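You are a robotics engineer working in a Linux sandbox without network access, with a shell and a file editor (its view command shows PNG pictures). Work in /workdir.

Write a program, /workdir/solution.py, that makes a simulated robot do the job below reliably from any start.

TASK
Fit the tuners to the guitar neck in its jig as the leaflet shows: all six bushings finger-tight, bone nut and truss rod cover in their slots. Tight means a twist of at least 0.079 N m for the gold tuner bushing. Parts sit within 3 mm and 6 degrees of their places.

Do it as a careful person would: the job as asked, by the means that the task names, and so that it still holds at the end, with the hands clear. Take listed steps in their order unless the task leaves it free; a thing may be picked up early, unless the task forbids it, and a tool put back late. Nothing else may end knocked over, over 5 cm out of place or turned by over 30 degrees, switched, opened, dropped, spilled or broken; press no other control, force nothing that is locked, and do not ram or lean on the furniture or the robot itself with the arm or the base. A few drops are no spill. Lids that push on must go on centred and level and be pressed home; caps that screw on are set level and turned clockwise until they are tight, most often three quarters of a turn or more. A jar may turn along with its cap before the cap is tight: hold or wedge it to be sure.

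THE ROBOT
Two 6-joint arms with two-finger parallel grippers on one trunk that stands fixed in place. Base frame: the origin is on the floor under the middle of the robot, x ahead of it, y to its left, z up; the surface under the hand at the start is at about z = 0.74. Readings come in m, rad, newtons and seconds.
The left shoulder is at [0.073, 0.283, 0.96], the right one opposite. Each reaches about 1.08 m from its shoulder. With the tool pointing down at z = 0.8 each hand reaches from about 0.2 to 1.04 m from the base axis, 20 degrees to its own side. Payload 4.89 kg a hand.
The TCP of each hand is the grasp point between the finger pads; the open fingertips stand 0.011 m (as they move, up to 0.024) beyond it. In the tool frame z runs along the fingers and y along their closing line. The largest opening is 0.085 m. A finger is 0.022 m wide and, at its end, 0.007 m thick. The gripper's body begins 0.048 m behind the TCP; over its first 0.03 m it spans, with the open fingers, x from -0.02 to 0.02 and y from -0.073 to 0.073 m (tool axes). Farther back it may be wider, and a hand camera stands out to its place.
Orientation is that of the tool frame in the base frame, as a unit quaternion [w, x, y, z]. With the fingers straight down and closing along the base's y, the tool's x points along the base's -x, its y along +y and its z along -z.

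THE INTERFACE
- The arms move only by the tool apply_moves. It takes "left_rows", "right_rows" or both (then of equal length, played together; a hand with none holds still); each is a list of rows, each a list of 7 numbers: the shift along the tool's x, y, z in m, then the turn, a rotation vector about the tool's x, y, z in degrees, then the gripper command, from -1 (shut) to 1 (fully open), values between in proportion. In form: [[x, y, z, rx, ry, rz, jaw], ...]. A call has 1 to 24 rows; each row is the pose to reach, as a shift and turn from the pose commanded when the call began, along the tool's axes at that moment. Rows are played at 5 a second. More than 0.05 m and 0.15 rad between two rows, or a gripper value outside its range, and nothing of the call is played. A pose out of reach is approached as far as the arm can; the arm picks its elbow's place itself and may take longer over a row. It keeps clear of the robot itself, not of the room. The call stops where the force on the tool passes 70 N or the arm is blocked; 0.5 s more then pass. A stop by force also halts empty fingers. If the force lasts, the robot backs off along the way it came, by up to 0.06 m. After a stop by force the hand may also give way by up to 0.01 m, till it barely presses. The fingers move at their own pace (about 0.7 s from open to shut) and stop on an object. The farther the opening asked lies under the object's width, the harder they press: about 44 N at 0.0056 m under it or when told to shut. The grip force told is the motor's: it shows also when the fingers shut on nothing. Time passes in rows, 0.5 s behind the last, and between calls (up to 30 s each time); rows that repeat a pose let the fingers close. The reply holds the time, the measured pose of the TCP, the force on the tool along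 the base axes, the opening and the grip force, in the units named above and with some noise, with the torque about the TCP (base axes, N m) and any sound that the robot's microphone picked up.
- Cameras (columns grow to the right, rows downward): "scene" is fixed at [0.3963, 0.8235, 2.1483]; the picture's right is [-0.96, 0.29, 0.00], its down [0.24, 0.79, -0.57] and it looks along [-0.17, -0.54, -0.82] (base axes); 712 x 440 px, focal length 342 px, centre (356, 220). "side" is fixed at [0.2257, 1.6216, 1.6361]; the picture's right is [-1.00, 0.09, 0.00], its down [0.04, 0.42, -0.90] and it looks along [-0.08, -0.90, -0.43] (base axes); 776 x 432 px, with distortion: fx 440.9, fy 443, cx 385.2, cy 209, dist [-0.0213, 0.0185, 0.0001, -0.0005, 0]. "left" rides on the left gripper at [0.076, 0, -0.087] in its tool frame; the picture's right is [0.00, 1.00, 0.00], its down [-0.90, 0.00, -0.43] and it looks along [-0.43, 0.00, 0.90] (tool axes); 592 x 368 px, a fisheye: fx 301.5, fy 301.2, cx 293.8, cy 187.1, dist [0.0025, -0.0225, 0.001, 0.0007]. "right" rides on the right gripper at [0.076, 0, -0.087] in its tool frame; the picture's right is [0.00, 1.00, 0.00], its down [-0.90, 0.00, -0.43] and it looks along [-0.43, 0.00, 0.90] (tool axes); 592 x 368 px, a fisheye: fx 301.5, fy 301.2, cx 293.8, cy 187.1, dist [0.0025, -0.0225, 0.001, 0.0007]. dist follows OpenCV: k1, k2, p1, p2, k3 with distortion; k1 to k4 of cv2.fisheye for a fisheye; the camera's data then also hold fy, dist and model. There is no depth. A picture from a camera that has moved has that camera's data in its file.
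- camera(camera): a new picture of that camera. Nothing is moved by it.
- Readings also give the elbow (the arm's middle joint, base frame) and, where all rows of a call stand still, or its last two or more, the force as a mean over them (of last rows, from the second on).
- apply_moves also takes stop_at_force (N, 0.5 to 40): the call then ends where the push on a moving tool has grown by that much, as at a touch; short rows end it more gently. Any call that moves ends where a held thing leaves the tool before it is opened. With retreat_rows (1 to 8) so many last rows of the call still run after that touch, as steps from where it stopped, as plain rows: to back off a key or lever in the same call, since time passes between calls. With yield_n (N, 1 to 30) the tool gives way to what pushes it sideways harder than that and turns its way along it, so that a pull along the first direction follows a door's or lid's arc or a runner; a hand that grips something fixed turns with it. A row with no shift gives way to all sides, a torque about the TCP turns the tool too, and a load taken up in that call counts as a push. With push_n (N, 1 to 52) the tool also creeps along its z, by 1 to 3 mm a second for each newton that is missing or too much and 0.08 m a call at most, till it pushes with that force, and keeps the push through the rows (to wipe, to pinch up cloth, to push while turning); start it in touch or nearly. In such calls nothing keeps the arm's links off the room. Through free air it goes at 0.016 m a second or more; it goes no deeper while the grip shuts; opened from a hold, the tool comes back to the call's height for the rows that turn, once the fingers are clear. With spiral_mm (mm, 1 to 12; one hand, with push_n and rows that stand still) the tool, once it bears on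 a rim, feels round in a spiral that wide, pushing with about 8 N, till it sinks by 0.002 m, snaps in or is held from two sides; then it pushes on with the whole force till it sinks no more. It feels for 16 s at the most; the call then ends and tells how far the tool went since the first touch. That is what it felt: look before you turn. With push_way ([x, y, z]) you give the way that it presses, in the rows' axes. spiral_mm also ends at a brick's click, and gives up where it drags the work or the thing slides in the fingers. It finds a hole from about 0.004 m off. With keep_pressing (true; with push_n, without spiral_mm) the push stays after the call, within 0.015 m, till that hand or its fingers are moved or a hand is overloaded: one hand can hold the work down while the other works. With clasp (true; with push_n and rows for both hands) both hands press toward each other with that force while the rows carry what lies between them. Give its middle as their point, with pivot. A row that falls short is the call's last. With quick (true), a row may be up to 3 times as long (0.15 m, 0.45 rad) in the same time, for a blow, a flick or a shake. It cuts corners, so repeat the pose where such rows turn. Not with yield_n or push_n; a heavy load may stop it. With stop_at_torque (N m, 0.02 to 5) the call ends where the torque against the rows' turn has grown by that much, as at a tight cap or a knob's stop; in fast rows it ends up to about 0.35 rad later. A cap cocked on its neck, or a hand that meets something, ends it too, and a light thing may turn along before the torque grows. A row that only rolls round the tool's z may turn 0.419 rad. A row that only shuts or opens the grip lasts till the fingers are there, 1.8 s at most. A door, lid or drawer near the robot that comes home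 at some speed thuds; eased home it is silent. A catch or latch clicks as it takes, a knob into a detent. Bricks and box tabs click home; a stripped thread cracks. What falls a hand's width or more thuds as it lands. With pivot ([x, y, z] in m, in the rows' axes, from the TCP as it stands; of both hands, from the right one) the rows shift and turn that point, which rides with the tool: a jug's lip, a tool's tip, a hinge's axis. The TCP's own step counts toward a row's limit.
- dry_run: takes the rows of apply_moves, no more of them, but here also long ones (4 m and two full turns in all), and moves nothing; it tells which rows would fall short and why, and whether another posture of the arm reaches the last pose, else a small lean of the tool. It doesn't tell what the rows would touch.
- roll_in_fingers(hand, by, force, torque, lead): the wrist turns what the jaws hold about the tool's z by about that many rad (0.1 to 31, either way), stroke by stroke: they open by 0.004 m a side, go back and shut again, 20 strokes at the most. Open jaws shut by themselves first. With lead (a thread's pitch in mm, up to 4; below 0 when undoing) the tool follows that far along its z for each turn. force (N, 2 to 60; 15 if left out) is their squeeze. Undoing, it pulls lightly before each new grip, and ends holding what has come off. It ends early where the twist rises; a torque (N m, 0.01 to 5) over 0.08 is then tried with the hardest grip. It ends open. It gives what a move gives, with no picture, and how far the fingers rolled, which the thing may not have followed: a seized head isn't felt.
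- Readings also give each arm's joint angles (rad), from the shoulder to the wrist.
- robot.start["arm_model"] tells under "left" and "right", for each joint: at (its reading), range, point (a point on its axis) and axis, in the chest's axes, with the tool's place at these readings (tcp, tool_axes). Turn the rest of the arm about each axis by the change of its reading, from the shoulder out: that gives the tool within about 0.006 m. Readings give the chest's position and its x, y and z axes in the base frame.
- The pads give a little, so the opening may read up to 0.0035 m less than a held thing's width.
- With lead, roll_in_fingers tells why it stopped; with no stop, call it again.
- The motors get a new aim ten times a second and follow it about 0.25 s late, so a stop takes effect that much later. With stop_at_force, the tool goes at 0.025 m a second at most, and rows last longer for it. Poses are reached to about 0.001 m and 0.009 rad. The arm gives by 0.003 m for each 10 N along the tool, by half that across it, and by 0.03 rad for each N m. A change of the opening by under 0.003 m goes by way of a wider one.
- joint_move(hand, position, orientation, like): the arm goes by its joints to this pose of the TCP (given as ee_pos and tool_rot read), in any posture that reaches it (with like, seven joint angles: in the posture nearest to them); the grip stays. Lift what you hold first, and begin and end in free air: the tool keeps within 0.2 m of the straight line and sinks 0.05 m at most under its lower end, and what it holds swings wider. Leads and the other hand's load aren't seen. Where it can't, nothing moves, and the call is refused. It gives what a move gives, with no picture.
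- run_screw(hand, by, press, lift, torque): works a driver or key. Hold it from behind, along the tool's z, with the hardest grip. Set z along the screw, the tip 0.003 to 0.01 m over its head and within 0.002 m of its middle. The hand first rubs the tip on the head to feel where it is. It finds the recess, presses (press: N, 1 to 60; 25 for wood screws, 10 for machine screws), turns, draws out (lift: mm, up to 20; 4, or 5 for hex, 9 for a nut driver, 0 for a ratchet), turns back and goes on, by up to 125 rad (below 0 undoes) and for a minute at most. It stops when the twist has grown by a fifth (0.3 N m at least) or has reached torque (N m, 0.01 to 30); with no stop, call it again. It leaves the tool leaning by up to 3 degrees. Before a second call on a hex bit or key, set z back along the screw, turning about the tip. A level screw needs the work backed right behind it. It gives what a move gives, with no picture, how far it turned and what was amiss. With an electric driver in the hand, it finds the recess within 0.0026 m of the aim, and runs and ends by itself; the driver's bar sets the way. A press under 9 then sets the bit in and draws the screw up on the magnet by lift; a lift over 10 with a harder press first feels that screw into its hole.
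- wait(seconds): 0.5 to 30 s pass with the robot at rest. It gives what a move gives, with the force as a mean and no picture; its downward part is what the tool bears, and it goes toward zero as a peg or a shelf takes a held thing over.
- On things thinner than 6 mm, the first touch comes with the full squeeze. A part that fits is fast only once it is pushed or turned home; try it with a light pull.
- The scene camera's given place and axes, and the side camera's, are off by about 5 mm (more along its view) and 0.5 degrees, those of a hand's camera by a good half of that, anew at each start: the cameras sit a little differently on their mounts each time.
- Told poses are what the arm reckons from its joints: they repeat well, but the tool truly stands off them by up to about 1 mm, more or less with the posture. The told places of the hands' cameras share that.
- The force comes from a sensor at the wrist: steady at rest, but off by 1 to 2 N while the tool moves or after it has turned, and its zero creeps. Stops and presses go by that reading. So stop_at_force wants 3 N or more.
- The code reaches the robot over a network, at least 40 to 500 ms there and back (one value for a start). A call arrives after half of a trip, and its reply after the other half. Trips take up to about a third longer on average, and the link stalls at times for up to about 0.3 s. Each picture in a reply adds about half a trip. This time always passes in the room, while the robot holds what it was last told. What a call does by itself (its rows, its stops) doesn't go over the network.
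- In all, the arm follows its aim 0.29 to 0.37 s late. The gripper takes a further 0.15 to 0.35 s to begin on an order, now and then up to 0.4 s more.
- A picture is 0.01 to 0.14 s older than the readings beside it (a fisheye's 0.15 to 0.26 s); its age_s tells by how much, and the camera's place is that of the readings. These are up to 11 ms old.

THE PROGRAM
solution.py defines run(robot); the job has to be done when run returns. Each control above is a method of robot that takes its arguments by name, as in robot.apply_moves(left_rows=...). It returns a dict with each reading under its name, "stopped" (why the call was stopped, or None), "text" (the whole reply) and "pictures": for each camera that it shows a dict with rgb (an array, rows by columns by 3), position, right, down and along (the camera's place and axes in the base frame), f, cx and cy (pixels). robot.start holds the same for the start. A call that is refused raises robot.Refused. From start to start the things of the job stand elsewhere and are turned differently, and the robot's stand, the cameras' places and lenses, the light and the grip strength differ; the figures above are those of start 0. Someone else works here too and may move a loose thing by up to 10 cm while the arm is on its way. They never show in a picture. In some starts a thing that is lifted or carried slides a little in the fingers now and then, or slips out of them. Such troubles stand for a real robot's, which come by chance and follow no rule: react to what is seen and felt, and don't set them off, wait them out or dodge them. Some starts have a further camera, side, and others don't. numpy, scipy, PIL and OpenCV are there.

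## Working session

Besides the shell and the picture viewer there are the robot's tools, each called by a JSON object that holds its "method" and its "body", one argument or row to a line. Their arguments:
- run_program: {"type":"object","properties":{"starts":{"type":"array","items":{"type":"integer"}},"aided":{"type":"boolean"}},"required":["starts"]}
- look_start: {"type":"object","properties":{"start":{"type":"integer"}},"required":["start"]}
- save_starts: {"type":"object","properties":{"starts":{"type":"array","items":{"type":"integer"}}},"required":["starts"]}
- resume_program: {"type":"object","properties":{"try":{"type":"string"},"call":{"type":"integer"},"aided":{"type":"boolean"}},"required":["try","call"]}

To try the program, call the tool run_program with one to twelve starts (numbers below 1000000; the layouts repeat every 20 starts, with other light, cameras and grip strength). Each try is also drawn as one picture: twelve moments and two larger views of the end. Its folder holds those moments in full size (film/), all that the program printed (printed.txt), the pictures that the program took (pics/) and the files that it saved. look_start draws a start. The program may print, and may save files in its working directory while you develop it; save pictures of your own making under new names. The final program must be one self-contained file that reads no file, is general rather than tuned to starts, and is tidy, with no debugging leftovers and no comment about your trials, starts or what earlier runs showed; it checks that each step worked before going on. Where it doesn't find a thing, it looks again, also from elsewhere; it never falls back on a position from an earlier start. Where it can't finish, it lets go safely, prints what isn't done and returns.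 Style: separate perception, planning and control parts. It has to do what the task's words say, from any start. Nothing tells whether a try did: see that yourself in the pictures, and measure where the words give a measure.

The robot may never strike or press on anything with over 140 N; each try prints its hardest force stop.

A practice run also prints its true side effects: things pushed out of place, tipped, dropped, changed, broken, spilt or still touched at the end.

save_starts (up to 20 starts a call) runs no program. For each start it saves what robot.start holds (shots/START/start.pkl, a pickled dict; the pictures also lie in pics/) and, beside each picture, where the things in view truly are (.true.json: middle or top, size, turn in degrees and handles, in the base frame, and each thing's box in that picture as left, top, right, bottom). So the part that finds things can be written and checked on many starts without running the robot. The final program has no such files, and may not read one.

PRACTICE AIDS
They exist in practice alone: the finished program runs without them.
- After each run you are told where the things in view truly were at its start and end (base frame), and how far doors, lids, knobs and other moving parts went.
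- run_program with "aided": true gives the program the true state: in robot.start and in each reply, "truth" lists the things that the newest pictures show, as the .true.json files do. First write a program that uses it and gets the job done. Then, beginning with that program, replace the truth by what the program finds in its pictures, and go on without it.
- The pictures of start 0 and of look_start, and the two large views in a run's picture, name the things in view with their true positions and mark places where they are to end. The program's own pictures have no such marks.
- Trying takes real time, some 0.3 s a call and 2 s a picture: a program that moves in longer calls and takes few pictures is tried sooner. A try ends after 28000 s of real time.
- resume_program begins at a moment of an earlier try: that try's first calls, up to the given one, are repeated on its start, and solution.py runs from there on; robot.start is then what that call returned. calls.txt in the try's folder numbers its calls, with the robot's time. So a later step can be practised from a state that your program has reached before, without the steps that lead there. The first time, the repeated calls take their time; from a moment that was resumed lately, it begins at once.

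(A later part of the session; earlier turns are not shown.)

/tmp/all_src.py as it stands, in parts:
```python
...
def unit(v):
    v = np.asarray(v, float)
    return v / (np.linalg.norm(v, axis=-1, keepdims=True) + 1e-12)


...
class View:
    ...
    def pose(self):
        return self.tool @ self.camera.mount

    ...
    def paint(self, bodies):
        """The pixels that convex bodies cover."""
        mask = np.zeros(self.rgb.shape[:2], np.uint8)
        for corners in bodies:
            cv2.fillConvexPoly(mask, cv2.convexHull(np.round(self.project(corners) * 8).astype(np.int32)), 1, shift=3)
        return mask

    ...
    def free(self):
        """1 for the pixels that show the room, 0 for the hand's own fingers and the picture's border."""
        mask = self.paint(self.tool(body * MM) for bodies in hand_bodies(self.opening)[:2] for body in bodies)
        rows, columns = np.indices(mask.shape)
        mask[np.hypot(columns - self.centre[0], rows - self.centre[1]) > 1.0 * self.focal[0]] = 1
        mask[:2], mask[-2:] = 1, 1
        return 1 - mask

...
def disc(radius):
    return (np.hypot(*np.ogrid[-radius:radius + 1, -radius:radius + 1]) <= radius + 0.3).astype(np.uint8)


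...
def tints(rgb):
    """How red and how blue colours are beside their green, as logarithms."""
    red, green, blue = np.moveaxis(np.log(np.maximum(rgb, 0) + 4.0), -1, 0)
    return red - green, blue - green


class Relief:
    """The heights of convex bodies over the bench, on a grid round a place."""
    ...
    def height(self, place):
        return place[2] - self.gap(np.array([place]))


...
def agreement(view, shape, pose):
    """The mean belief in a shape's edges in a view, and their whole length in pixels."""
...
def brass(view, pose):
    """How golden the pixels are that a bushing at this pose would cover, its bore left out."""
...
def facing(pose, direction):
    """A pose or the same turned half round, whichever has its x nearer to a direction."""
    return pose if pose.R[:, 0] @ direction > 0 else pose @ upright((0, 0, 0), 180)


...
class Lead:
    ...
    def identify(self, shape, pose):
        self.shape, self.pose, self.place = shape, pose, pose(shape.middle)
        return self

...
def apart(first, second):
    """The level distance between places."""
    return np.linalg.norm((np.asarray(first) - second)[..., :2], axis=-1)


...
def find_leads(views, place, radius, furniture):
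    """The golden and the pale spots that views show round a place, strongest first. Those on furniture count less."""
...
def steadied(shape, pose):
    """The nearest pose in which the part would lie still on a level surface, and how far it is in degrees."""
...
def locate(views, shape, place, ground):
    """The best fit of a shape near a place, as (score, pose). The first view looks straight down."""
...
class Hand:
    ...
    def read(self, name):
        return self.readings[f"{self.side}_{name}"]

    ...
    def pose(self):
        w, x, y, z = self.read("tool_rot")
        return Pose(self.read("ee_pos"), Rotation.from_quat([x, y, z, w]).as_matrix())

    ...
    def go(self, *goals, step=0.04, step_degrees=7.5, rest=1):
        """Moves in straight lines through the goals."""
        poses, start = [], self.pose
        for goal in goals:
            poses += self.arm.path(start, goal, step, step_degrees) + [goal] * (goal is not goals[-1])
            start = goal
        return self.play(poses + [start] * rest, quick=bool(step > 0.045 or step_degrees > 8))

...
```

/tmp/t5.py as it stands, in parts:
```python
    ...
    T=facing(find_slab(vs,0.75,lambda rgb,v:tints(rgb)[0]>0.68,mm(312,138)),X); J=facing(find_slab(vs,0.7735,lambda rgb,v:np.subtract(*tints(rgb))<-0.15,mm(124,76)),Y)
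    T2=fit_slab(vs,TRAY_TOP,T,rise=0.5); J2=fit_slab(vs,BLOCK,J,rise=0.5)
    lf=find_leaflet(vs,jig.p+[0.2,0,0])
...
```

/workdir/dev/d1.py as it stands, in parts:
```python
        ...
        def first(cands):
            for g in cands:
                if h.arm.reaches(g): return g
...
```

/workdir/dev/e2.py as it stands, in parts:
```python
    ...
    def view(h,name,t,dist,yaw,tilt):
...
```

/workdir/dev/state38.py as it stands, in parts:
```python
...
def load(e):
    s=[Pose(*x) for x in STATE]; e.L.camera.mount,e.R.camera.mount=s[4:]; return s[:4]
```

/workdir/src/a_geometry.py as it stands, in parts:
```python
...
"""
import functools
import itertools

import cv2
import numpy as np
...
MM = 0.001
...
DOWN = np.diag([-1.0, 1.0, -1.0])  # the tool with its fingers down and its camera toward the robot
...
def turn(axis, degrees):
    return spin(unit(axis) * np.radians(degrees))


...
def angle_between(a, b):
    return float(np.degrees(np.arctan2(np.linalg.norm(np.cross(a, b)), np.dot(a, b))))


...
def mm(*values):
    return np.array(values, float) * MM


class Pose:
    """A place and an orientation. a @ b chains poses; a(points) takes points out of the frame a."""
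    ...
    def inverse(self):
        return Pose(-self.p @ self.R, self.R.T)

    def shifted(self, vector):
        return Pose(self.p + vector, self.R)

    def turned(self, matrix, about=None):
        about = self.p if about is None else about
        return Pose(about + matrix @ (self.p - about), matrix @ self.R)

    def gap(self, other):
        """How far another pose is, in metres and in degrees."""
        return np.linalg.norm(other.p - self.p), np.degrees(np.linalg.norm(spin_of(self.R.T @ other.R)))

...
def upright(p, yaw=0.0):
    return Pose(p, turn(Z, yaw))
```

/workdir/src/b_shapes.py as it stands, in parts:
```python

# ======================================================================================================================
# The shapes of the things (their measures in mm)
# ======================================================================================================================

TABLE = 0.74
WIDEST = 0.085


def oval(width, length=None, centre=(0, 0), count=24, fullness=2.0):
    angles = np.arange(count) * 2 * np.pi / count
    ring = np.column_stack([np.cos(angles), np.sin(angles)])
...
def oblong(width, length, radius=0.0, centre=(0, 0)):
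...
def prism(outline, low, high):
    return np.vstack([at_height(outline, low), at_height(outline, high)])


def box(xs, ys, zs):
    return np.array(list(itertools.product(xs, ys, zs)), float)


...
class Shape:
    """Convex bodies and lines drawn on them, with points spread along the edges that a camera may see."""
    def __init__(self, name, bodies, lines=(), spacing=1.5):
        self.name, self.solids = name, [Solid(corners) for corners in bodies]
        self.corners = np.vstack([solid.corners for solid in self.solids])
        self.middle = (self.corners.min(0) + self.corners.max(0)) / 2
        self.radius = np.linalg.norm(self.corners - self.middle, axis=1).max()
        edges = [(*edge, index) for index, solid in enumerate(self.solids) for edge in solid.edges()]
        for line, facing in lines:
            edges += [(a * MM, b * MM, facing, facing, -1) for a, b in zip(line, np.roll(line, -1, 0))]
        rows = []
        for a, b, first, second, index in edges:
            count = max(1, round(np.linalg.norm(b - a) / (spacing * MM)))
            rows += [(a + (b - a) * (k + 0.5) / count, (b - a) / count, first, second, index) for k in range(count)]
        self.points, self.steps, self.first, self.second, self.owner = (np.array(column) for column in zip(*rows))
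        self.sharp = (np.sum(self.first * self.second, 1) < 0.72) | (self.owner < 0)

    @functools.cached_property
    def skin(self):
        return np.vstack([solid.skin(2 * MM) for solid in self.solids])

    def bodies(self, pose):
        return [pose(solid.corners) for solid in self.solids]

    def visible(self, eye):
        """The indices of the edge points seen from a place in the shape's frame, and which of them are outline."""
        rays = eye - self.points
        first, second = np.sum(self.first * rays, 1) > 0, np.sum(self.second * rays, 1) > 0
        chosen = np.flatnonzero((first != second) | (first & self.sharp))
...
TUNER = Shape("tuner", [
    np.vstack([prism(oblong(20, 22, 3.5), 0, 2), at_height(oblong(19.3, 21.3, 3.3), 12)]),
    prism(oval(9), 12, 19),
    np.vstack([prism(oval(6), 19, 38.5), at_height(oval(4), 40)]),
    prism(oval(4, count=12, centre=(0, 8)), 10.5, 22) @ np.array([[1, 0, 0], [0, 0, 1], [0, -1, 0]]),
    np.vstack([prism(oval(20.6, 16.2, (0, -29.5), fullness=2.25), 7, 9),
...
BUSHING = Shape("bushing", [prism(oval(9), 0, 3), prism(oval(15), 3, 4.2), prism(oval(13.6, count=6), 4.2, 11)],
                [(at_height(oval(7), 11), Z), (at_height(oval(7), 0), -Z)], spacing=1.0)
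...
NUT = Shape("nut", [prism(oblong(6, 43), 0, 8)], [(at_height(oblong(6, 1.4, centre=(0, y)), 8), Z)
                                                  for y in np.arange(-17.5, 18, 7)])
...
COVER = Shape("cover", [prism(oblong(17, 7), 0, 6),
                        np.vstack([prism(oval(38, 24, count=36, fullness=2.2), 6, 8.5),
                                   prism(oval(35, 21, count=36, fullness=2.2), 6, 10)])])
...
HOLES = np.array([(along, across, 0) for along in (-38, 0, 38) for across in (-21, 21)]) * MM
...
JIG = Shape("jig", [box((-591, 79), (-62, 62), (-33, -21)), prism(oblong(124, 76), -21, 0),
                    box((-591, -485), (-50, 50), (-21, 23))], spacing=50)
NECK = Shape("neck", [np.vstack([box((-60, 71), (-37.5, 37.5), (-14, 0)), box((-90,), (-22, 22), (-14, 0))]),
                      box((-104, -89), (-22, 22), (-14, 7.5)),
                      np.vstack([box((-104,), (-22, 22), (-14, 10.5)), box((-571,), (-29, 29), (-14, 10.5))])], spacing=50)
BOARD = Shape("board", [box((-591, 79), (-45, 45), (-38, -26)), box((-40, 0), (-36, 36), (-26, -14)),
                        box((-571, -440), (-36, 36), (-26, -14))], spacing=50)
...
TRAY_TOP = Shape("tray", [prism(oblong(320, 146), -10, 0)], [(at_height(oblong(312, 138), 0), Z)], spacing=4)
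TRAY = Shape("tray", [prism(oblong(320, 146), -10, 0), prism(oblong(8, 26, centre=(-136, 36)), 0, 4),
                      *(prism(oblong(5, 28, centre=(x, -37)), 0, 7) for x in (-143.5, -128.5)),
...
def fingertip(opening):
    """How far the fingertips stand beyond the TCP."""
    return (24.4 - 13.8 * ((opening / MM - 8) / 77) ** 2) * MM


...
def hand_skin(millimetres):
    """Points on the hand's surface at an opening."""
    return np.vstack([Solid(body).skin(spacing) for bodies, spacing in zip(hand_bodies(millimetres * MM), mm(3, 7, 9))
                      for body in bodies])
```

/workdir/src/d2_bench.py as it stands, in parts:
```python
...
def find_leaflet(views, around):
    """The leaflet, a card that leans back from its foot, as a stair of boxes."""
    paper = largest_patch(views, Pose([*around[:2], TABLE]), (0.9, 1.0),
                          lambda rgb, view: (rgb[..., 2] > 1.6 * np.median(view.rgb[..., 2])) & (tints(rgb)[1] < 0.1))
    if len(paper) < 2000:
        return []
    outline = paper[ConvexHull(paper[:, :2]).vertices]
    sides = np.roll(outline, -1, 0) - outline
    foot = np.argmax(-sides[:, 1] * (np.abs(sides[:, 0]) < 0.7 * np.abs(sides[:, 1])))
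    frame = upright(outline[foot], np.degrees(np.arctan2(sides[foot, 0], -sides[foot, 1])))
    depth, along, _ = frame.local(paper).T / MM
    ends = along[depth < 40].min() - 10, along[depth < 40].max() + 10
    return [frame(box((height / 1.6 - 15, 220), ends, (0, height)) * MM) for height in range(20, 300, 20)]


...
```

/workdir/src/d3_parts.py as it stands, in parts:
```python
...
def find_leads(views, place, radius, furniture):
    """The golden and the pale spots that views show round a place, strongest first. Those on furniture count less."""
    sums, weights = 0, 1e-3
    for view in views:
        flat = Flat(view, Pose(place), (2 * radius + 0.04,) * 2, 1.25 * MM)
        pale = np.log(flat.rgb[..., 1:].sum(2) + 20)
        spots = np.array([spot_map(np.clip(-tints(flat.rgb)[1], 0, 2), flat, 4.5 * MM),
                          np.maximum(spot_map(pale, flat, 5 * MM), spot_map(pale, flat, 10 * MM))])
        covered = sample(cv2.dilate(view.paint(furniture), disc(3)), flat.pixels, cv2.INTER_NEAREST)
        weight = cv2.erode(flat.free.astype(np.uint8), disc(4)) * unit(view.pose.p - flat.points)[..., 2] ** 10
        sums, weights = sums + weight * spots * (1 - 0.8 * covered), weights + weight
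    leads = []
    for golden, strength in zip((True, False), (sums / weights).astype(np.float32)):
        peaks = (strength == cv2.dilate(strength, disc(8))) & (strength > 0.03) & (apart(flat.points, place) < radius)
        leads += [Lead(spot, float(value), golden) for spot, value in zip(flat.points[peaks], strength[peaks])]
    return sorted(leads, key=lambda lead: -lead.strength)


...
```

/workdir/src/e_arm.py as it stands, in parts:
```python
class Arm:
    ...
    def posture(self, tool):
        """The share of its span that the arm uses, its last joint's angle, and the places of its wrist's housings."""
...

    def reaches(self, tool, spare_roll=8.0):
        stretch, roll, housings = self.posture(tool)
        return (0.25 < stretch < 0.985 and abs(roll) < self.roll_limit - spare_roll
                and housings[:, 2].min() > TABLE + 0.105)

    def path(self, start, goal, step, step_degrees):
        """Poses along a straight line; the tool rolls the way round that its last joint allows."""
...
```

View /workdir/tmp/a.png

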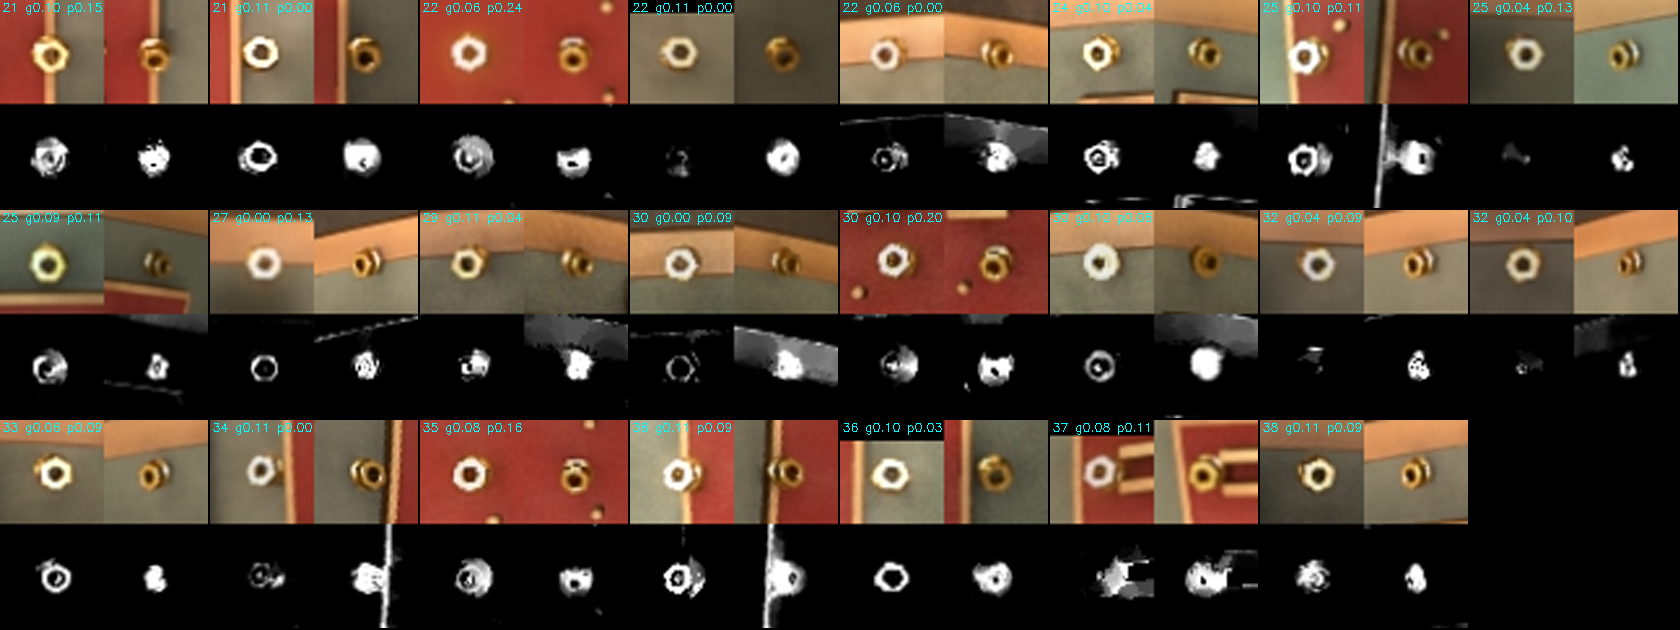

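```bash
cd /workdir; python - <<'E'
s=open('src/d3_parts.py').read()
s=s.replace('''        weight = cv2.erode(flat.free.astype(np.uint8), disc(4)) * unit(view.pose.p - flat.points)[..., 2] ** 10
''','''        steep = unit(view.pose.p - flat.points)[..., 2]  # seen from straight above, brass is white with glare
        weight = cv2.erode(flat.free.astype(np.uint8), disc(4)) * np.array([steep ** 8 * (1.01 - steep) * 10, steep ** 10])
''')
open('src/d3_parts.py','w').write(s)
s=open('src/d2_bench.py').read()
s=s.replace("(rgb[..., 2] > 1.6 * np.median(view.rgb[..., 2])) & (tints(rgb)[1] < 0.1))","rgb[..., 2] > 1.55 * np.percentile(view.rgb[..., 2], 75))")
open('src/d2_bench.py','w').write(s)
E
sed -i 's/rise=0.5/rise=0.01/g; s/^    for k in(.tuner.,.bushing.,.nut.,.cover.): print/    for k in("bushing",): print/' /tmp/t5.py; python /tmp/t5.py | paste - - - | cut -c1-220 | sed 's/false pale \[[^]]*\]//'
```

```text
20 tray [-0.72  -0.507 -0.003] -0.1 jig [-0.092 -0.236  0.001] 90.1 14	    bushing [0.12 0.18 0.21 0.22 0.23 0.25]	     gold [0.07 0.07 0.06 0.06 0.06 0.06] 99 1.6
21 tray [ 0.044 -1.014 -0.001] -0.0 jig [ 0.106 -0.675  0.003] 90.0 14	    bushing [0.18 0.19 0.2  0.23 0.24 0.24]	     gold [0.07 0.07 0.07 0.07 0.06 0.06] 102 1.2
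22 tray [ 0.221 -1.178 -0.003] -0.0 jig [ 0.389 -0.984  0.002] 90.0 14	    bushing [0.09 0.12 0.14 0.18 0.2  0.23]	     gold [0.07 0.06 0.06 0.06 0.06 0.06] 115 1.1
23 tray [-0.173 -0.932  0.   ] -0.1 jig [ 0.199 -0.575  0.004] 90.0 14	    bushing [0.15 0.18 0.19 0.22 0.23 0.25]	     gold [0.07 0.07 0.06 0.06 0.06 0.06] 91 1.3
24 tray [-0.697 -0.693 -0.007] 0.0 jig [-0.406 -0.192 -0.001] 89.9 14	    bushing [0.15 0.17 0.18 0.18 0.23 0.24]	     gold [0.07 0.06 0.06 0.06 0.06 0.06] 96 1.4
25 tray [-0.051 -1.159 -0.001] 0.1 jig [ 0.375 -0.246  0.002] 90.0 14	    bushing [0.12 0.13 0.13 0.14 0.2  0.22]	     gold [0.07 0.06 0.06 0.06 0.05 0.05] 93 1.5
26 tray [-0.424 -0.744 -0.006] 0.0 jig [-0.121 -0.639  0.001] 90.0 14	    bushing [0.15 0.16 0.17 0.19 0.22 0.22]	     gold [0.07 0.07 0.06 0.06 0.06 0.06] 87 1.4
27 tray [-0.849 -0.435 -0.004] -0.0 jig [-0.355  0.197  0.   ] 90.0 14	    bushing [0.12 0.19 0.2  0.21 0.21 0.22]	     gold [0.07 0.06 0.06 0.06 0.06 0.06] 97 1.3
28 tray [ 0.493 -0.552 -0.003] 0.1 jig [ 0.504 -0.319  0.001] 89.9 14	    bushing [0.14 0.19 0.21 0.24 0.25 0.28]	     gold [0.07 0.06 0.06 0.06 0.06 0.06] 110 1.4
29 tray [-0.127 -0.122 -0.003] -0.1 jig [0.039 0.162 0.001] 89.9 14	    bushing [0.18 0.18 0.22 0.23 0.23 0.24]	     gold [0.07 0.06 0.06 0.06 0.06 0.06] 97 1.1
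30 tray [-0.567 -0.033 -0.008] 0.0 jig [-0.651  0.168 -0.002] 90.0 14	    bushing [0.14 0.16 0.16 0.19 0.19 0.2 ]	     gold [0.07 0.06 0.06 0.06 0.06 0.05] 95 1.1
31 tray [-0.168 -0.336 -0.002] -0.0 jig [ 0.216 -0.325  0.003] 90.0 14	    bushing [0.15 0.21 0.21 0.21 0.25 0.25]	     gold [0.06 0.06 0.06 0.05 0.05 0.05] 85 1.5
32 tray [-0.396  0.729 -0.005] 0.0 jig [-0.451  1.196 -0.001] 90.0 14	    bushing [0.1  0.11 0.17 0.22 0.22 0.29]	     gold [0.07 0.07 0.06 0.06 0.06 0.06] 90 1.5
33 tray [-0.024 -0.043 -0.002] 0.1 jig [0.453 0.085 0.001] 90.0 14	    bushing [0.13 0.14 0.18 0.22 0.23 0.24]	     gold [0.07 0.06 0.06 0.06 0.06 0.06] 114 1.4
34 tray [-0.833 -0.03  -0.008] -0.0 jig [-0.02   0.228 -0.002] 90.1 14	    bushing [0.12 0.19 0.19 0.22 0.22 0.25]	     gold [0.07 0.07 0.07 0.06 0.06 0.06] 87 1.5
35 tray [ 0.274 -0.474 -0.006] -0.0 jig [ 0.484 -0.144 -0.   ] 90.0 14	    bushing [0.13 0.16 0.19 0.2  0.22 0.23]	     gold [0.07 0.07 0.06 0.06 0.06 0.06] 111 1.4
36 tray [ 0.156 -0.293 -0.005] -0.1 jig [ 0.545 -0.138  0.001] 90.0 14	    bushing [0.14 0.14 0.17 0.21 0.24 0.24]	     gold [0.07 0.06 0.06 0.06 0.06 0.06] 100 1.4
37 tray [ 0.044  0.08  -0.007] 0.0 jig [ 0.122  0.367 -0.002] 90.0 14	    bushing [0.11 0.16 0.18 0.22 0.22 0.23]	     gold [0.07 0.07 0.06 0.06 0.06 0.06] 96 1.5
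38 tray [-0.314  0.17  -0.004] 0.1 jig [0.245 0.285 0.001] 90.0 14	    bushing [0.15 0.15 0.21 0.21 0.24 0.25]	     gold [0.07 0.06 0.06 0.06 0.06 0.06] 105 1.6
39 tray [ 0.265  0.161 -0.002] 0.6 jig [-0.172  0.342  0.002] 90.0 14	    bushing [0.08 0.12 0.16 0.18 0.21 0.21]	     gold [0.07 0.06 0.06 0.05 0.05 0.05] 89 1.8
```

View /workdir/tmp/a.png

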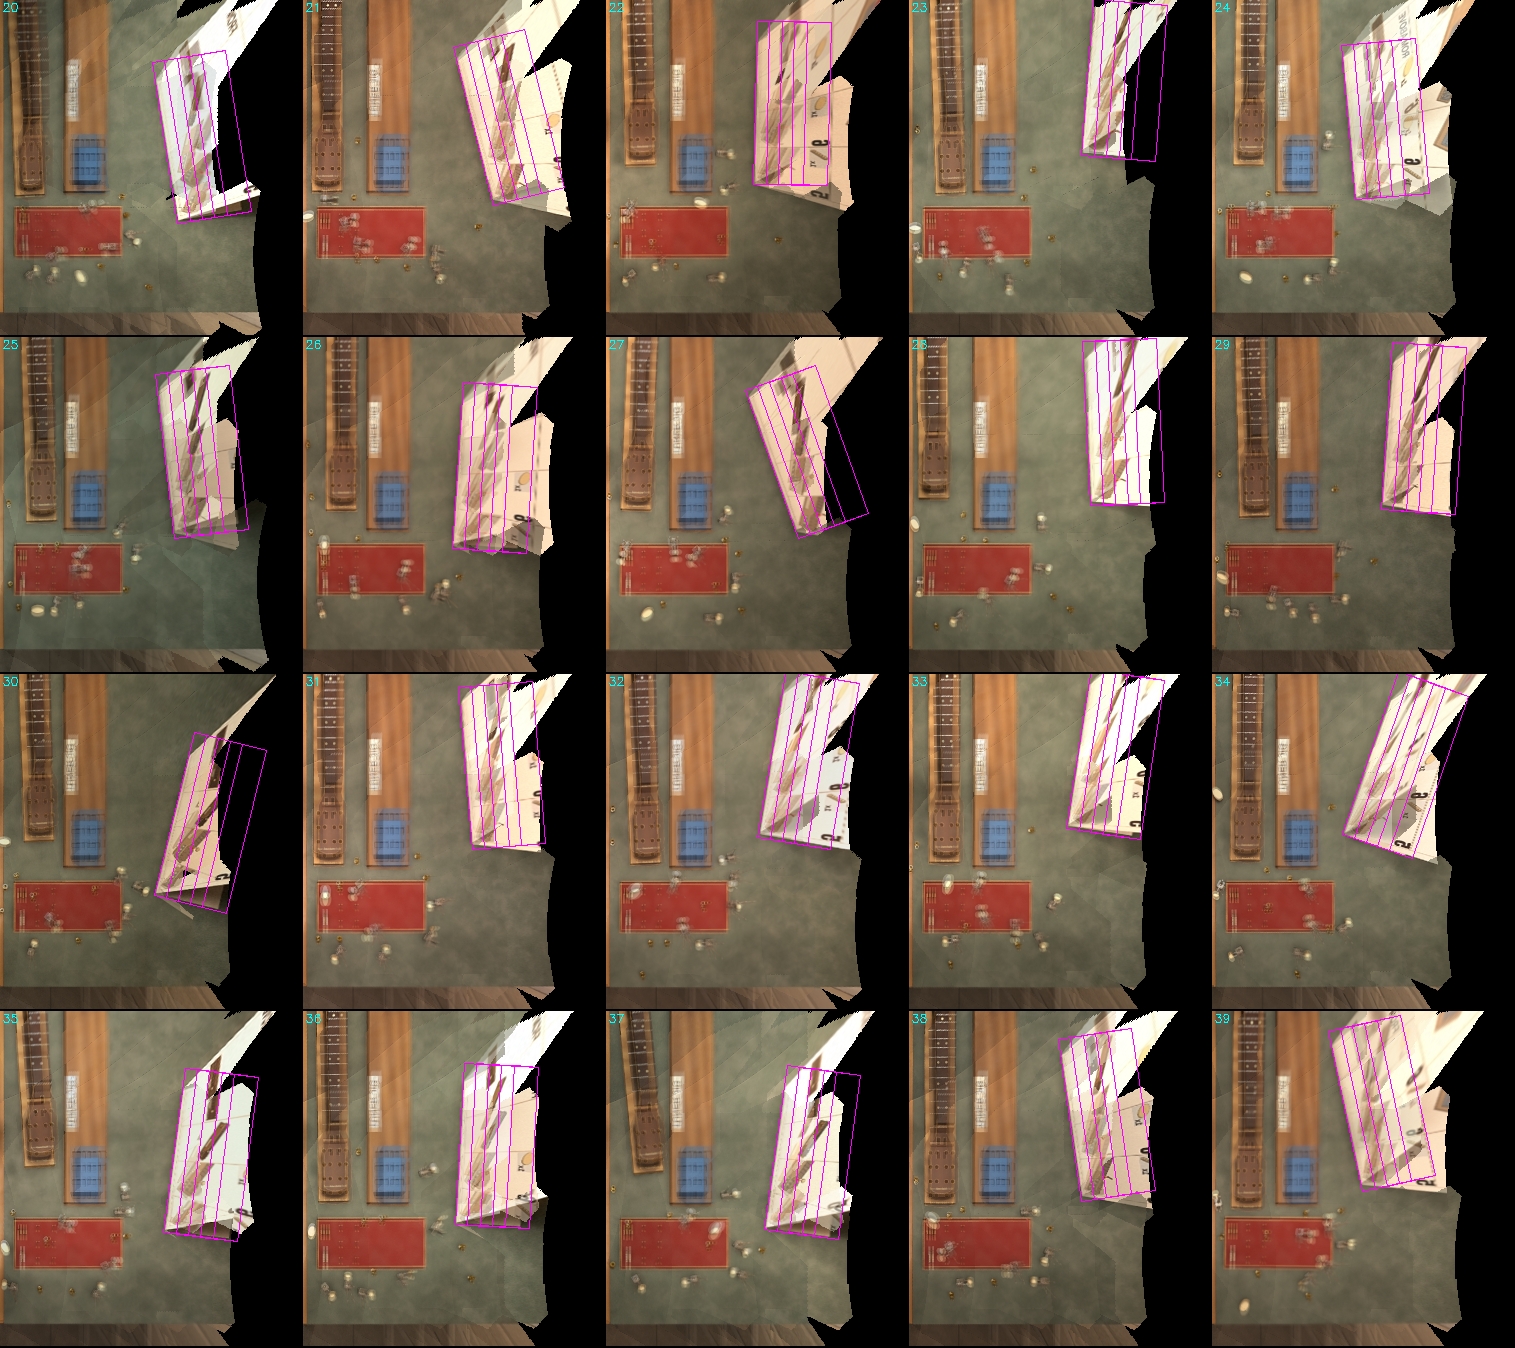

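```bash
cd /workdir; cat >> src/b_shapes.py <<'E'


# Where the parts go, in the jig's frame. A bushing's seat is where it comes to rest on its post before it is turned.
HEADSTOCK = Pose(mm(0, 0, 22))
SEATS = {TUNER: [upright(hole - mm(0, 0, 4), 180 * (hole[1] > 0)) for hole in HOLES],
         BUSHING: [HEADSTOCK.shifted(hole + mm(0, 0, 3)) for hole in HOLES],
         NUT: [HEADSTOCK @ upright(mm(-101, 0, 4), 180)],
         COVER: [HEADSTOCK @ Pose(mm(-69, 0, -6))]}
THREAD, PITCH = 6 * MM, 1 * MM
E
cat > src/d4_model.py <<'E'


def plausible(views, shape, pose):
    """Whether the views bear out a part at a pose, by its edges and its colour."""
    means, lengths = np.array([agreement(view, shape, pose) for view in views]).T
    if lengths.sum() < 30:
        return False
    edges = np.average(means, weights=lengths)
    if shape is BUSHING:
        return edges > 0.3 and np.concatenate([brass(view, pose) for view in views]).mean() > 0.45
    colours = np.vstack([view.rgb[(view.paint(shape.bodies(pose)) & view.free) > 0] for view in views])
    return edges > 0.41 and (shape is TUNER or np.median(tints(colours)[1]) > -0.6)


def misfit(shape, pose, seat):
    """How far a part is from a seat, in metres and in degrees."""
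    degrees = pose.tilt if shape is BUSHING else pose.gap(seat)[1]
    return np.linalg.norm(pose(shape.middle) - seat(shape.middle)), degrees


# ---- What is known of the bench

class Bench:
    """The poses of the large things, the leads to the loose parts, and the seats that are filled."""

    def __init__(self):
        self.jig = self.tray = self.board = self.neck = None
        self.leaflet, self.leads, self.setbacks = [], [], []
        self.filled = {shape: set() for shape in SEATS}

    def open_seats(self, shape):
        return [number for number in range(len(SEATS[shape])) if number not in self.filled[shape]]

    def furniture(self):
        """The bodies of the things on which no loose part is expected."""
        things = [(JIG, self.jig), (BOARD, self.board), (NECK, self.neck)]
        things += [(shape, self.jig @ SEATS[shape][number]) for shape in SEATS for number in self.filled[shape]]
        return [body for shape, pose in things if pose for body in shape.bodies(pose)] + self.leaflet

    def ground(self, place, half=0.15):
        return Relief(self.furniture() + TRAY.bodies(self.tray), place, half)

    def relief(self, place, without=None, half=0.4, pitch=MM):
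        loose = [lead for lead in self.leads if lead is not without and (lead.shape or lead.strength > 0.14)]
        bodies = self.furniture() + [body for lead in loose for body in lead.bodies()]
        return Relief(bodies + (TRAY.bodies(self.tray) if self.tray else []), place, half, pitch)

    def skyline(self):
        """A coarse relief of all that is in reach."""
        return self.relief((0.6, 0), half=0.8, pitch=4 * MM)

    def explains(self, place):
        """Whether a place lies on a part that is already known."""
        return any(apart(lead.pose(lead.shape.skin), place).min() < 5 * MM for lead in self.leads if lead.shape)

    def glance(self, views, place, radius):
        """Renews the leads round a place from views that were taken from afar."""
        fresh = find_leads(views, [*place[:2], TABLE + 12 * MM], radius, self.furniture())
        self.leads = [lead for lead in self.leads if apart(lead.place, place) >= radius] + fresh

    def study(self, views, place, radius=0.06):
        """Finds the shapes and the poses of the parts round a place from close views."""
        ground, near = self.ground(place), [lead for lead in self.leads if apart(lead.place, place) < radius]
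        self.leads = [lead for lead in self.leads if lead not in near]
        level = np.array([*place[:2], ground.height(place) + 6 * MM])
        fresh = find_leads(views, level, radius, self.furniture() if level[2] < TABLE + 0.017 else [])
        fresh = [lead for lead in fresh if lead.strength > (0.04 if apart(lead.place, place) < 0.015 else 0.1)]
        for lead in [lead for lead in near if lead.shape] + sorted(fresh, key=lambda lead: not lead.golden)[:12]:
            if not self.explains(lead.place) and self.recognise(views, lead, ground):
                self.leads.append(lead)
        self.leads = [lead for lead in self.leads if lead.shape or not self.explains(lead.place)]

    def recognise(self, views, lead, ground):
        """Gives a lead the shape and the pose that fit best. Tells whether any does."""
        shapes = [lead.shape] if lead.shape else [BUSHING] if lead.golden else [TUNER, COVER, NUT]
        fits = [(*locate(views, shape, lead.place, ground), shape) for shape in shapes if self.open_seats(shape)]
        for _, pose, shape in sorted(fits, key=lambda fit: -fit[0]):
            if pose and plausible(views, shape, pose) and not self.taken(pose(shape.middle)):
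                if shape is NUT:
                    pose = facing(pose, self.tray.R[:, 0])
                return lead.identify(shape, pose)
        return None

    def taken(self, place):
        """Whether a known part, loose or fitted, has its middle at a place."""
        middles = [(self.jig @ SEATS[shape][number])(shape.middle) for shape in SEATS for number in self.filled[shape]]
        middles += [lead.place for lead in self.leads if lead.shape]
        return any(np.linalg.norm(middle - place) < 8 * MM for middle in middles)

    def promise(self, lead, shape):
        """How well a lead is worth following in the search for a part."""
        if lead.shape:
            worth = float(lead.shape is shape)
        else:
            worth = lead.strength * (1.0 if lead.golden == (shape is BUSHING) else 0.4)
            worth *= 3 if shape is NUT and apart(lead.place, self.tray(NUT_STAND)) < 0.025 else 1
        return worth * 0.4 ** sum(apart(lead.place, place) < 0.015 for place in self.setbacks)

    def best_lead(self, shape):
        return max(self.leads, key=lambda lead: self.promise(lead, shape), default=None)
E
python - <<'E'
s=open('/workdir/src/b_shapes.py').read()
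s=s.replace('''TRAY = Shape("tray", [prism(oblong(320, 146), -10, 0), prism(oblong(8, 26, centre=(-136, 36)), 0, 4),''','''NUT_STAND = mm(-136, 36, 4)
TRAY = Shape("tray", [prism(oblong(320, 146), -10, 0), prism(oblong(8, 26, centre=NUT_STAND[:2] / MM), 0, 4),''')
open('/workdir/src/b_shapes.py','w').write(s)
s=open('/workdir/src/a_geometry.py').read()
s=s.replace("import functools\nimport itertools\n","import functools\nimport heapq\nimport itertools\n")
s=s.replace('''    def turned(self, matrix, about=None):''','''    def backed(self, distance):
        return self.shifted(-distance * self.R[:, 2])

    def turned(self, matrix, about=None):''')
open('/workdir/src/a_geometry.py','w').write(s)
s=open('/workdir/src/e_arm.py').read()
s='''

# ======================================================================================================================
# Planning
# ======================================================================================================================

HOVER = 0.035  # how far from a part, or from its seat, the hand stops to look
ABOVE_ALL = TABLE + 0.06  # no loose part stands as high
HOUSING = 0.065 * unit([way for way in itertools.product((-1, 0, 1), repeat=3) if any(way)])
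'''+s
s=s.replace('''    def reaches(self''','''    def heading(self, place):
        return np.degrees(np.arctan2(*(place - self.base)[1::-1]))

    def skin(self, tool, opening):
        """Points on the hand and the wrist."""
        housings = self.posture(tool)[2][:, None] + HOUSING
        return np.vstack([tool(hand_skin(round(opening / MM))), housings.reshape(-1, 3)])

    def reaches(self''')
open('/workdir/src/e_arm.py','w').write(s)
E
cat > src/f_plan.py <<'E'


def lack_of_height(skyline, points):
    """By how much points must rise to pass well over everything."""
    return max(0.012 - skyline.gap(points, 3), ABOVE_ALL - points[:, 2].min())


def free_height(hand, goal, skyline):
    """The height of the TCP at which a hand, with what it holds, passes over everything on its way to a goal."""
    heights = []
    for tool in [hand.pose] + hand.arm.path(hand.pose, goal, 0.02, 12):
        points = hand.arm.skin(tool, max(hand.width, hand.opening))
        if hand.grasp:
            points = np.vstack([points, (tool @ hand.grasp.held)(hand.grasp.shape.skin)])
        heights.append(tool.p[2] + lack_of_height(skyline, points))
    return max(heights)


def vantage(hand, skyline, target, bearing=0.0, tilt=0.0, off=8.0, distance=0.16):
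    """A free pose in reach from which a hand's camera sees a target, or None.

    The tool turns by bearing from the arm's direction and points out by tilt; the line of sight lies off beyond that.
    """
    for share, more, farther in itertools.product((1, 0.5, 0), (0, 10, 20, 30), (0, 0.02, 0.05, 0.09)):
        matrix = turn(Z, hand.arm.heading(target) + share * bearing) @ turn(Y, -tilt - more) @ DOWN
        ray = matrix @ turn(Y, -off) @ Z
        tool = Pose(target - (distance + farther) * ray - matrix @ hand.camera.mount.p, matrix)
        if hand.arm.reaches(tool) and lack_of_height(skyline, hand.arm.skin(tool, WIDEST)) <= 0:
            return tool
    return None


# ---- Taking hold of a part

class Pinch:
    """A way to hold a part: across one of its solids, on its axis at a height, closing at one of some yaws (mm)."""

    def __init__(self, solid, height, width, depths, yaws=None, cost=0.0):
        self.solid, self.centre, self.width = solid, mm(0, 0, height), width * MM
        self.depths, self.yaws, self.cost = mm(*depths), yaws, cost

    def closing_lines(self, pose):
        """The directions, level or nearly, along which the fingers may close."""
        level = np.degrees(np.arctan2(pose.R[2, 0], -pose.R[2, 1])) if pose.tilt > 1 else 0.0
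        yaws = np.array(self.yaws) if self.yaws else level + np.arange(0, 180, 15)
        lines = [pose.R @ turn(Z, yaw) @ X for yaw in [*yaws, *yaws + 180]]
        return [line for line in lines if abs(line[2]) < 0.25]


PINCHES = {TUNER: [Pinch(2, 30, 6, (9, 6, 3))],
           BUSHING: [Pinch(2, 8, 11.8, (2.5,), (30, 90, 150)), Pinch(2, 8, 12.5, (2.5,), cost=0.6),
                     Pinch(1, 3.6, 15, (5, 3.5, 2.3), cost=1.5)],
           NUT: [Pinch(0, 6.5, 6, (2,), (0,)), Pinch(0, 4.5, 43, (3, 1.5), (90,), cost=3.0)],
           COVER: [Pinch(1, 7.5, 24, (2.5,), (90,)), Pinch(1, 7.5, 38, (2.5,), (0,), cost=1.5)]}


class Grasp:
    """A hand's hold on a part: the part's pose in the tool's frame, its width, and the opening that frees it."""

    def __init__(self, hand, shape, held, width, opening, cost=0.0):
        self.hand, self.shape, self.held, self.width, self.opening, self.cost = hand, shape, held, width, opening, cost

    def tool(self, pose):
        """The tool's pose that goes with a pose of the part."""
        return pose @ self.held.inverse()

    def reaches(self, tool):
        return all(self.hand.arm.reaches(pose) for pose in (tool, tool.backed(HOVER), tool.shifted(Z * 0.06)))


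def spares_the_rest(shape, pinch, held):
    """Whether the pads meet only the solid that they are to pinch, and the palm nothing."""
    points, tip = held(shape.skin[shape.skin_owner != pinch.solid]), fingertip(pinch.width)
    between = (np.abs(points[:, 0]) < 12 * MM) & (points[:, 2] < tip + 1 * MM)
    return not np.any(between & (np.abs(points[:, 1]) > pinch.width / 2) | (points[:, 2] < tip - 42 * MM))


def holds(shape, pose, slant):
    """The tool's poses that pinch a part, as (cost, pinch, pose). slant: the most degrees from the part's own axis."""
    for pinch in PINCHES[shape]:
        for line, lean in itertools.product(pinch.closing_lines(pose), np.arange(-60, 61, 7.5)):
            along = turn(line, lean) @ unit(line * line[2] - Z)
            matrix, askew = np.column_stack([np.cross(line, along), line, along]), angle_between(along, -pose.R[:, 2])
            cost = pinch.cost + (min(askew, 60) / 25) ** 2 + (lean / 35) ** 2 + 4 * abs(line[2]) + 0.2 * matrix[0, 0]
            for depth, aside in itertools.product(pinch.depths, mm(0, 3, -3, 6, -6, 8.5, -8.5)) if askew <= slant else ():
                slight = (pinch.depths[0] - depth) / (4 * MM) + (aside / (6 * MM)) ** 2
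                place = pose(pinch.centre) + matrix @ [aside, 0, depth - fingertip(pinch.width)]
                yield cost + slight, pinch, place, matrix


def grasps(hands, shape, pose, relief, shunned, slant=180):
    """The grasps of a part that are free and in reach, the best first. The first of the hands is preferred."""
    ready, order = [], itertools.count()
    for cost, pinch, place, matrix in sorted(holds(shape, pose, slant), key=lambda hold: hold[0]):
        while ready and ready[0][0] <= cost:
            yield heapq.heappop(ready)[2]
        tool = Pose(place, matrix)
        held, tips = tool.inverse() @ pose, box(mm(-11, 11), (-pinch.width / 2 - 5 * MM, pinch.width / 2 + 5 * MM), (0,))
        if relief.gap(tool(tips + fingertip(pinch.width) * Z)) < 1 * MM or not spares_the_rest(shape, pinch, held):
            continue
        cost += 3 * sum(np.all(np.less(tool.gap(other), (0.015, 25))) for other in shunned)
        for hand, (room, margin, tight) in itertools.product(hands, ((6, 3, 0.0), (4, 2, 0.5), (2.5, 1, 1.5))):
            grasp = Grasp(hand, shape, held, pinch.width, pinch.width + 2 * room * MM, cost + tight + (hand is not hands[0]))
            if grasp.reaches(tool) and relief.gap(hand.arm.skin(tool, grasp.opening), margin) >= 1 * MM:
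                heapq.heappush(ready, (grasp.cost, next(order), grasp))
                if hand is hands[-1]:
                    break
    yield from (entry[2] for entry in sorted(ready))


# ---- Putting a part in its seat, or down on the tray

# For each shape: the yaws that it may have in its seat, and how far above the seat the fingers may let it go.
SEATING = {TUNER: ((0,), 0.0), BUSHING: (range(0, 360, 15), 5 * MM), NUT: ((0,), 2.6 * MM), COVER: ((0, 180), 2.5 * MM)}


def shortfall(grasp, tool, relief):
    """How far above this pose the hand meets something on its way down; below zero if it has room to spare."""
    return -min(relief.gap(grasp.hand.arm.skin(tool, opening), 2) for opening in (grasp.width, grasp.width + 8 * MM))


def placement(grasp, jig, numbers, relief):
    """The best seat for a part in this grasp, as (cost, its number, the part's pose in the jig's frame), or None."""
    (yaws, most), options = SEATING[grasp.shape], []
    for number in numbers:
        for seat in (SEATS[grasp.shape][number] @ upright((0, 0, 0), yaw) for yaw in yaws):
            tool = grasp.tool(jig @ seat)
            if grasp.reaches(tool) and (short := shortfall(grasp, tool, relief)) <= most:
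                stretch, roll, _ = grasp.hand.arm.posture(tool)
                options.append((max(short / MM + 3, 0) / 3 + abs(roll) / 400 + stretch ** 8 / 2, number, seat))
        if options:
            break
    return min(options, key=lambda option: option[0], default=None)


def plan_fit(candidates, jig, numbers, relief):
    """Among grasps, the one that best takes its part straight to a seat, or None."""
    best, least = None, np.inf
    for grasp in itertools.islice(candidates, 250):
        if grasp.cost + 0.3 > least:
            break
        option = placement(grasp, jig, numbers, relief)
        if option and grasp.cost + option[0] < least:
            best, least = grasp, grasp.cost + option[0]
    return best


def landings(grasp, pose):
    """Ways to let a part down by tipping the tool about its closing line, as (cost, the part's orientation)."""
    tips = box(mm(-11, 11), (0,), (fingertip(grasp.width),))
    for degrees in np.arange(-120, 121, 7.5):
        part = pose.turned(turn(grasp.tool(pose).R[:, 1], degrees))
        tool = grasp.tool(part)
        if tool.tilt >= 120:
            still, lean = steadied(grasp.shape, part)
            fall = max(part(grasp.shape.corners)[:, 2].min() - tool(tips)[:, 2].min() + 1 * MM, 0)
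            if lean <= 25 and fall < 8 * MM:
                yield still.tilt / 10 + lean / 8 + fall / (1.5 * MM), part.R


def tray_spot(grasp, matrix, tray, relief):
    """The tool's pose that lets a part down on the free end of the tray in an orientation, but for its yaw; or None."""
    shape, arm = grasp.shape, grasp.hand.arm
    places = [tray(mm(x, y, 0)) for x in (40, 10, 70, 100) for y in (-25, 0, 25)]
    places.sort(key=lambda place: -sum(relief.gap(place[None], margin) > -1 * MM for margin in (25, 40)))
    for place in places:
        outward = arm.heading(place) - np.degrees(np.arctan2(-matrix[1, 2], -matrix[0, 2]))
        for yaw in sorted(range(-180, 180, 30), key=abs):
            part = Pose(place, turn(Z, outward + yaw) @ matrix)
            part = part.shifted(place - part(shape.middle))
            part = part.shifted(Z * (place[2] - part(shape.corners)[:, 2].min()))
            tool = grasp.tool(part)
            short = max(shortfall(grasp, tool, relief) + 1 * MM, 0)
            if grasp.reaches(tool) and short < 9 * MM and relief.gap(part(shape.skin), 10) > -1 * MM:
                return tool.shifted(Z * short)
    return None


def plan_set_down(candidates, pose, tray, relief):
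    """Among grasps, the one that lets a part down on the tray most nearly upright: (grasp, the tool's pose) or None."""
    distinct = {}
    for grasp in candidates:
        distinct.setdefault((grasp.hand, *np.round(grasp.held.p / MM), *np.round(grasp.held.R[:, 2], 2)), grasp)
    options = [(cost + grasp.cost / 2, grasp, matrix) for grasp in itertools.islice(distinct.values(), 400)
               for cost, matrix in landings(grasp, pose)]
    for _, grasp, matrix in sorted(options, key=lambda option: option[0])[:30]:
        if tool := tray_spot(grasp, matrix, tray, relief):
            return grasp, tool
    return None
E
python - <<'E'
s=open('/workdir/src/b_shapes.py').read()
s=s.replace('''    @functools.cached_property
    def skin(self):
        return np.vstack([solid.skin(2 * MM) for solid in self.solids])
''','''        skins = [solid.skin(max(spacing / 4, 2) * MM) for solid in self.solids]
        self.skin, self.skin_owner = np.vstack(skins), np.repeat(range(len(skins)), [len(skin) for skin in skins])
''').replace("| (self.owner < 0)\n\n        skins","| (self.owner < 0)\n        skins")
s=s.replace("solid.skin(max(spacing / 4, 2) * MM)","solid.skin(max(self.radius / 16, 2 * MM))")
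open('/workdir/src/b_shapes.py','w').write(s)
E
sed -n 95,115p src/b_shapes.py; python - <<'E'
import time; t=time.time()
exec(open('/workdir/dev/data.py').read()); print(time.time()-t,[len(s.skin) for s in(TUNER,BUSHING,NUT,COVER,NECK,JIG)])
st=pickle.load(open(glob.glob('/workdir/shots/*/start.pkl')[0],'rb')); print(st['arm_model']['left']['range'], st.keys())
E
```

```text
        self.sharp = (np.sum(self.first * self.second, 1) < 0.72) | (self.owner < 0)
        skins = [solid.skin(max(self.radius / 16, 2 * MM)) for solid in self.solids]
        self.skin, self.skin_owner = np.vstack(skins), np.repeat(range(len(skins)), [len(skin) for skin in skins])

    def bodies(self, pose):
        return [pose(solid.corners) for solid in self.solids]

    def visible(self, eye):
        """The indices of the edge points seen from a place in the shape's frame, and which of them are outline."""
        rays = eye - self.points
        first, second = np.sum(self.first * rays, 1) > 0, np.sum(self.second * rays, 1) > 0
        chosen = np.flatnonzero((first != second) | (first & self.sharp))
        for index, solid in enumerate(self.solids):
            hidden = solid.crossed(self.points[chosen], unit(rays[chosen])) & (self.owner[chosen] != index)
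            chosen = chosen[~hidden]
        return chosen, (first != second)[chosen]

    def distance(self, points):
        return np.min([solid.distance(points) for solid in self.solids], axis=0)


0.5505352020263672 [1189, 399, 456, 718, 321, 634]
[[-2.96706, 2.96706], [-1.65806, 1.95477], [0.0, 0.0], [0.03491, 2.86234], [-1.15192, 4.76475], [-2.96706, 2.96706], [-3.05433, 3.05433]] dict_keys(['stopped', 'text', 'time', 'left_ee_pos', 'left_tool_rot', 'left_wrist_force', 'left_torque', 'left_opening', 'left_finger_force', 'left_joint angles', 'left_elbow', 'right_ee_pos', 'right_tool_rot', 'right_wrist_force', 'right_torque', 'right_opening', 'right_finger_force', 'right_joint angles', 'right_elbow', 'chest position', 'chest axes', 'pictures', 'arm_model'])
```

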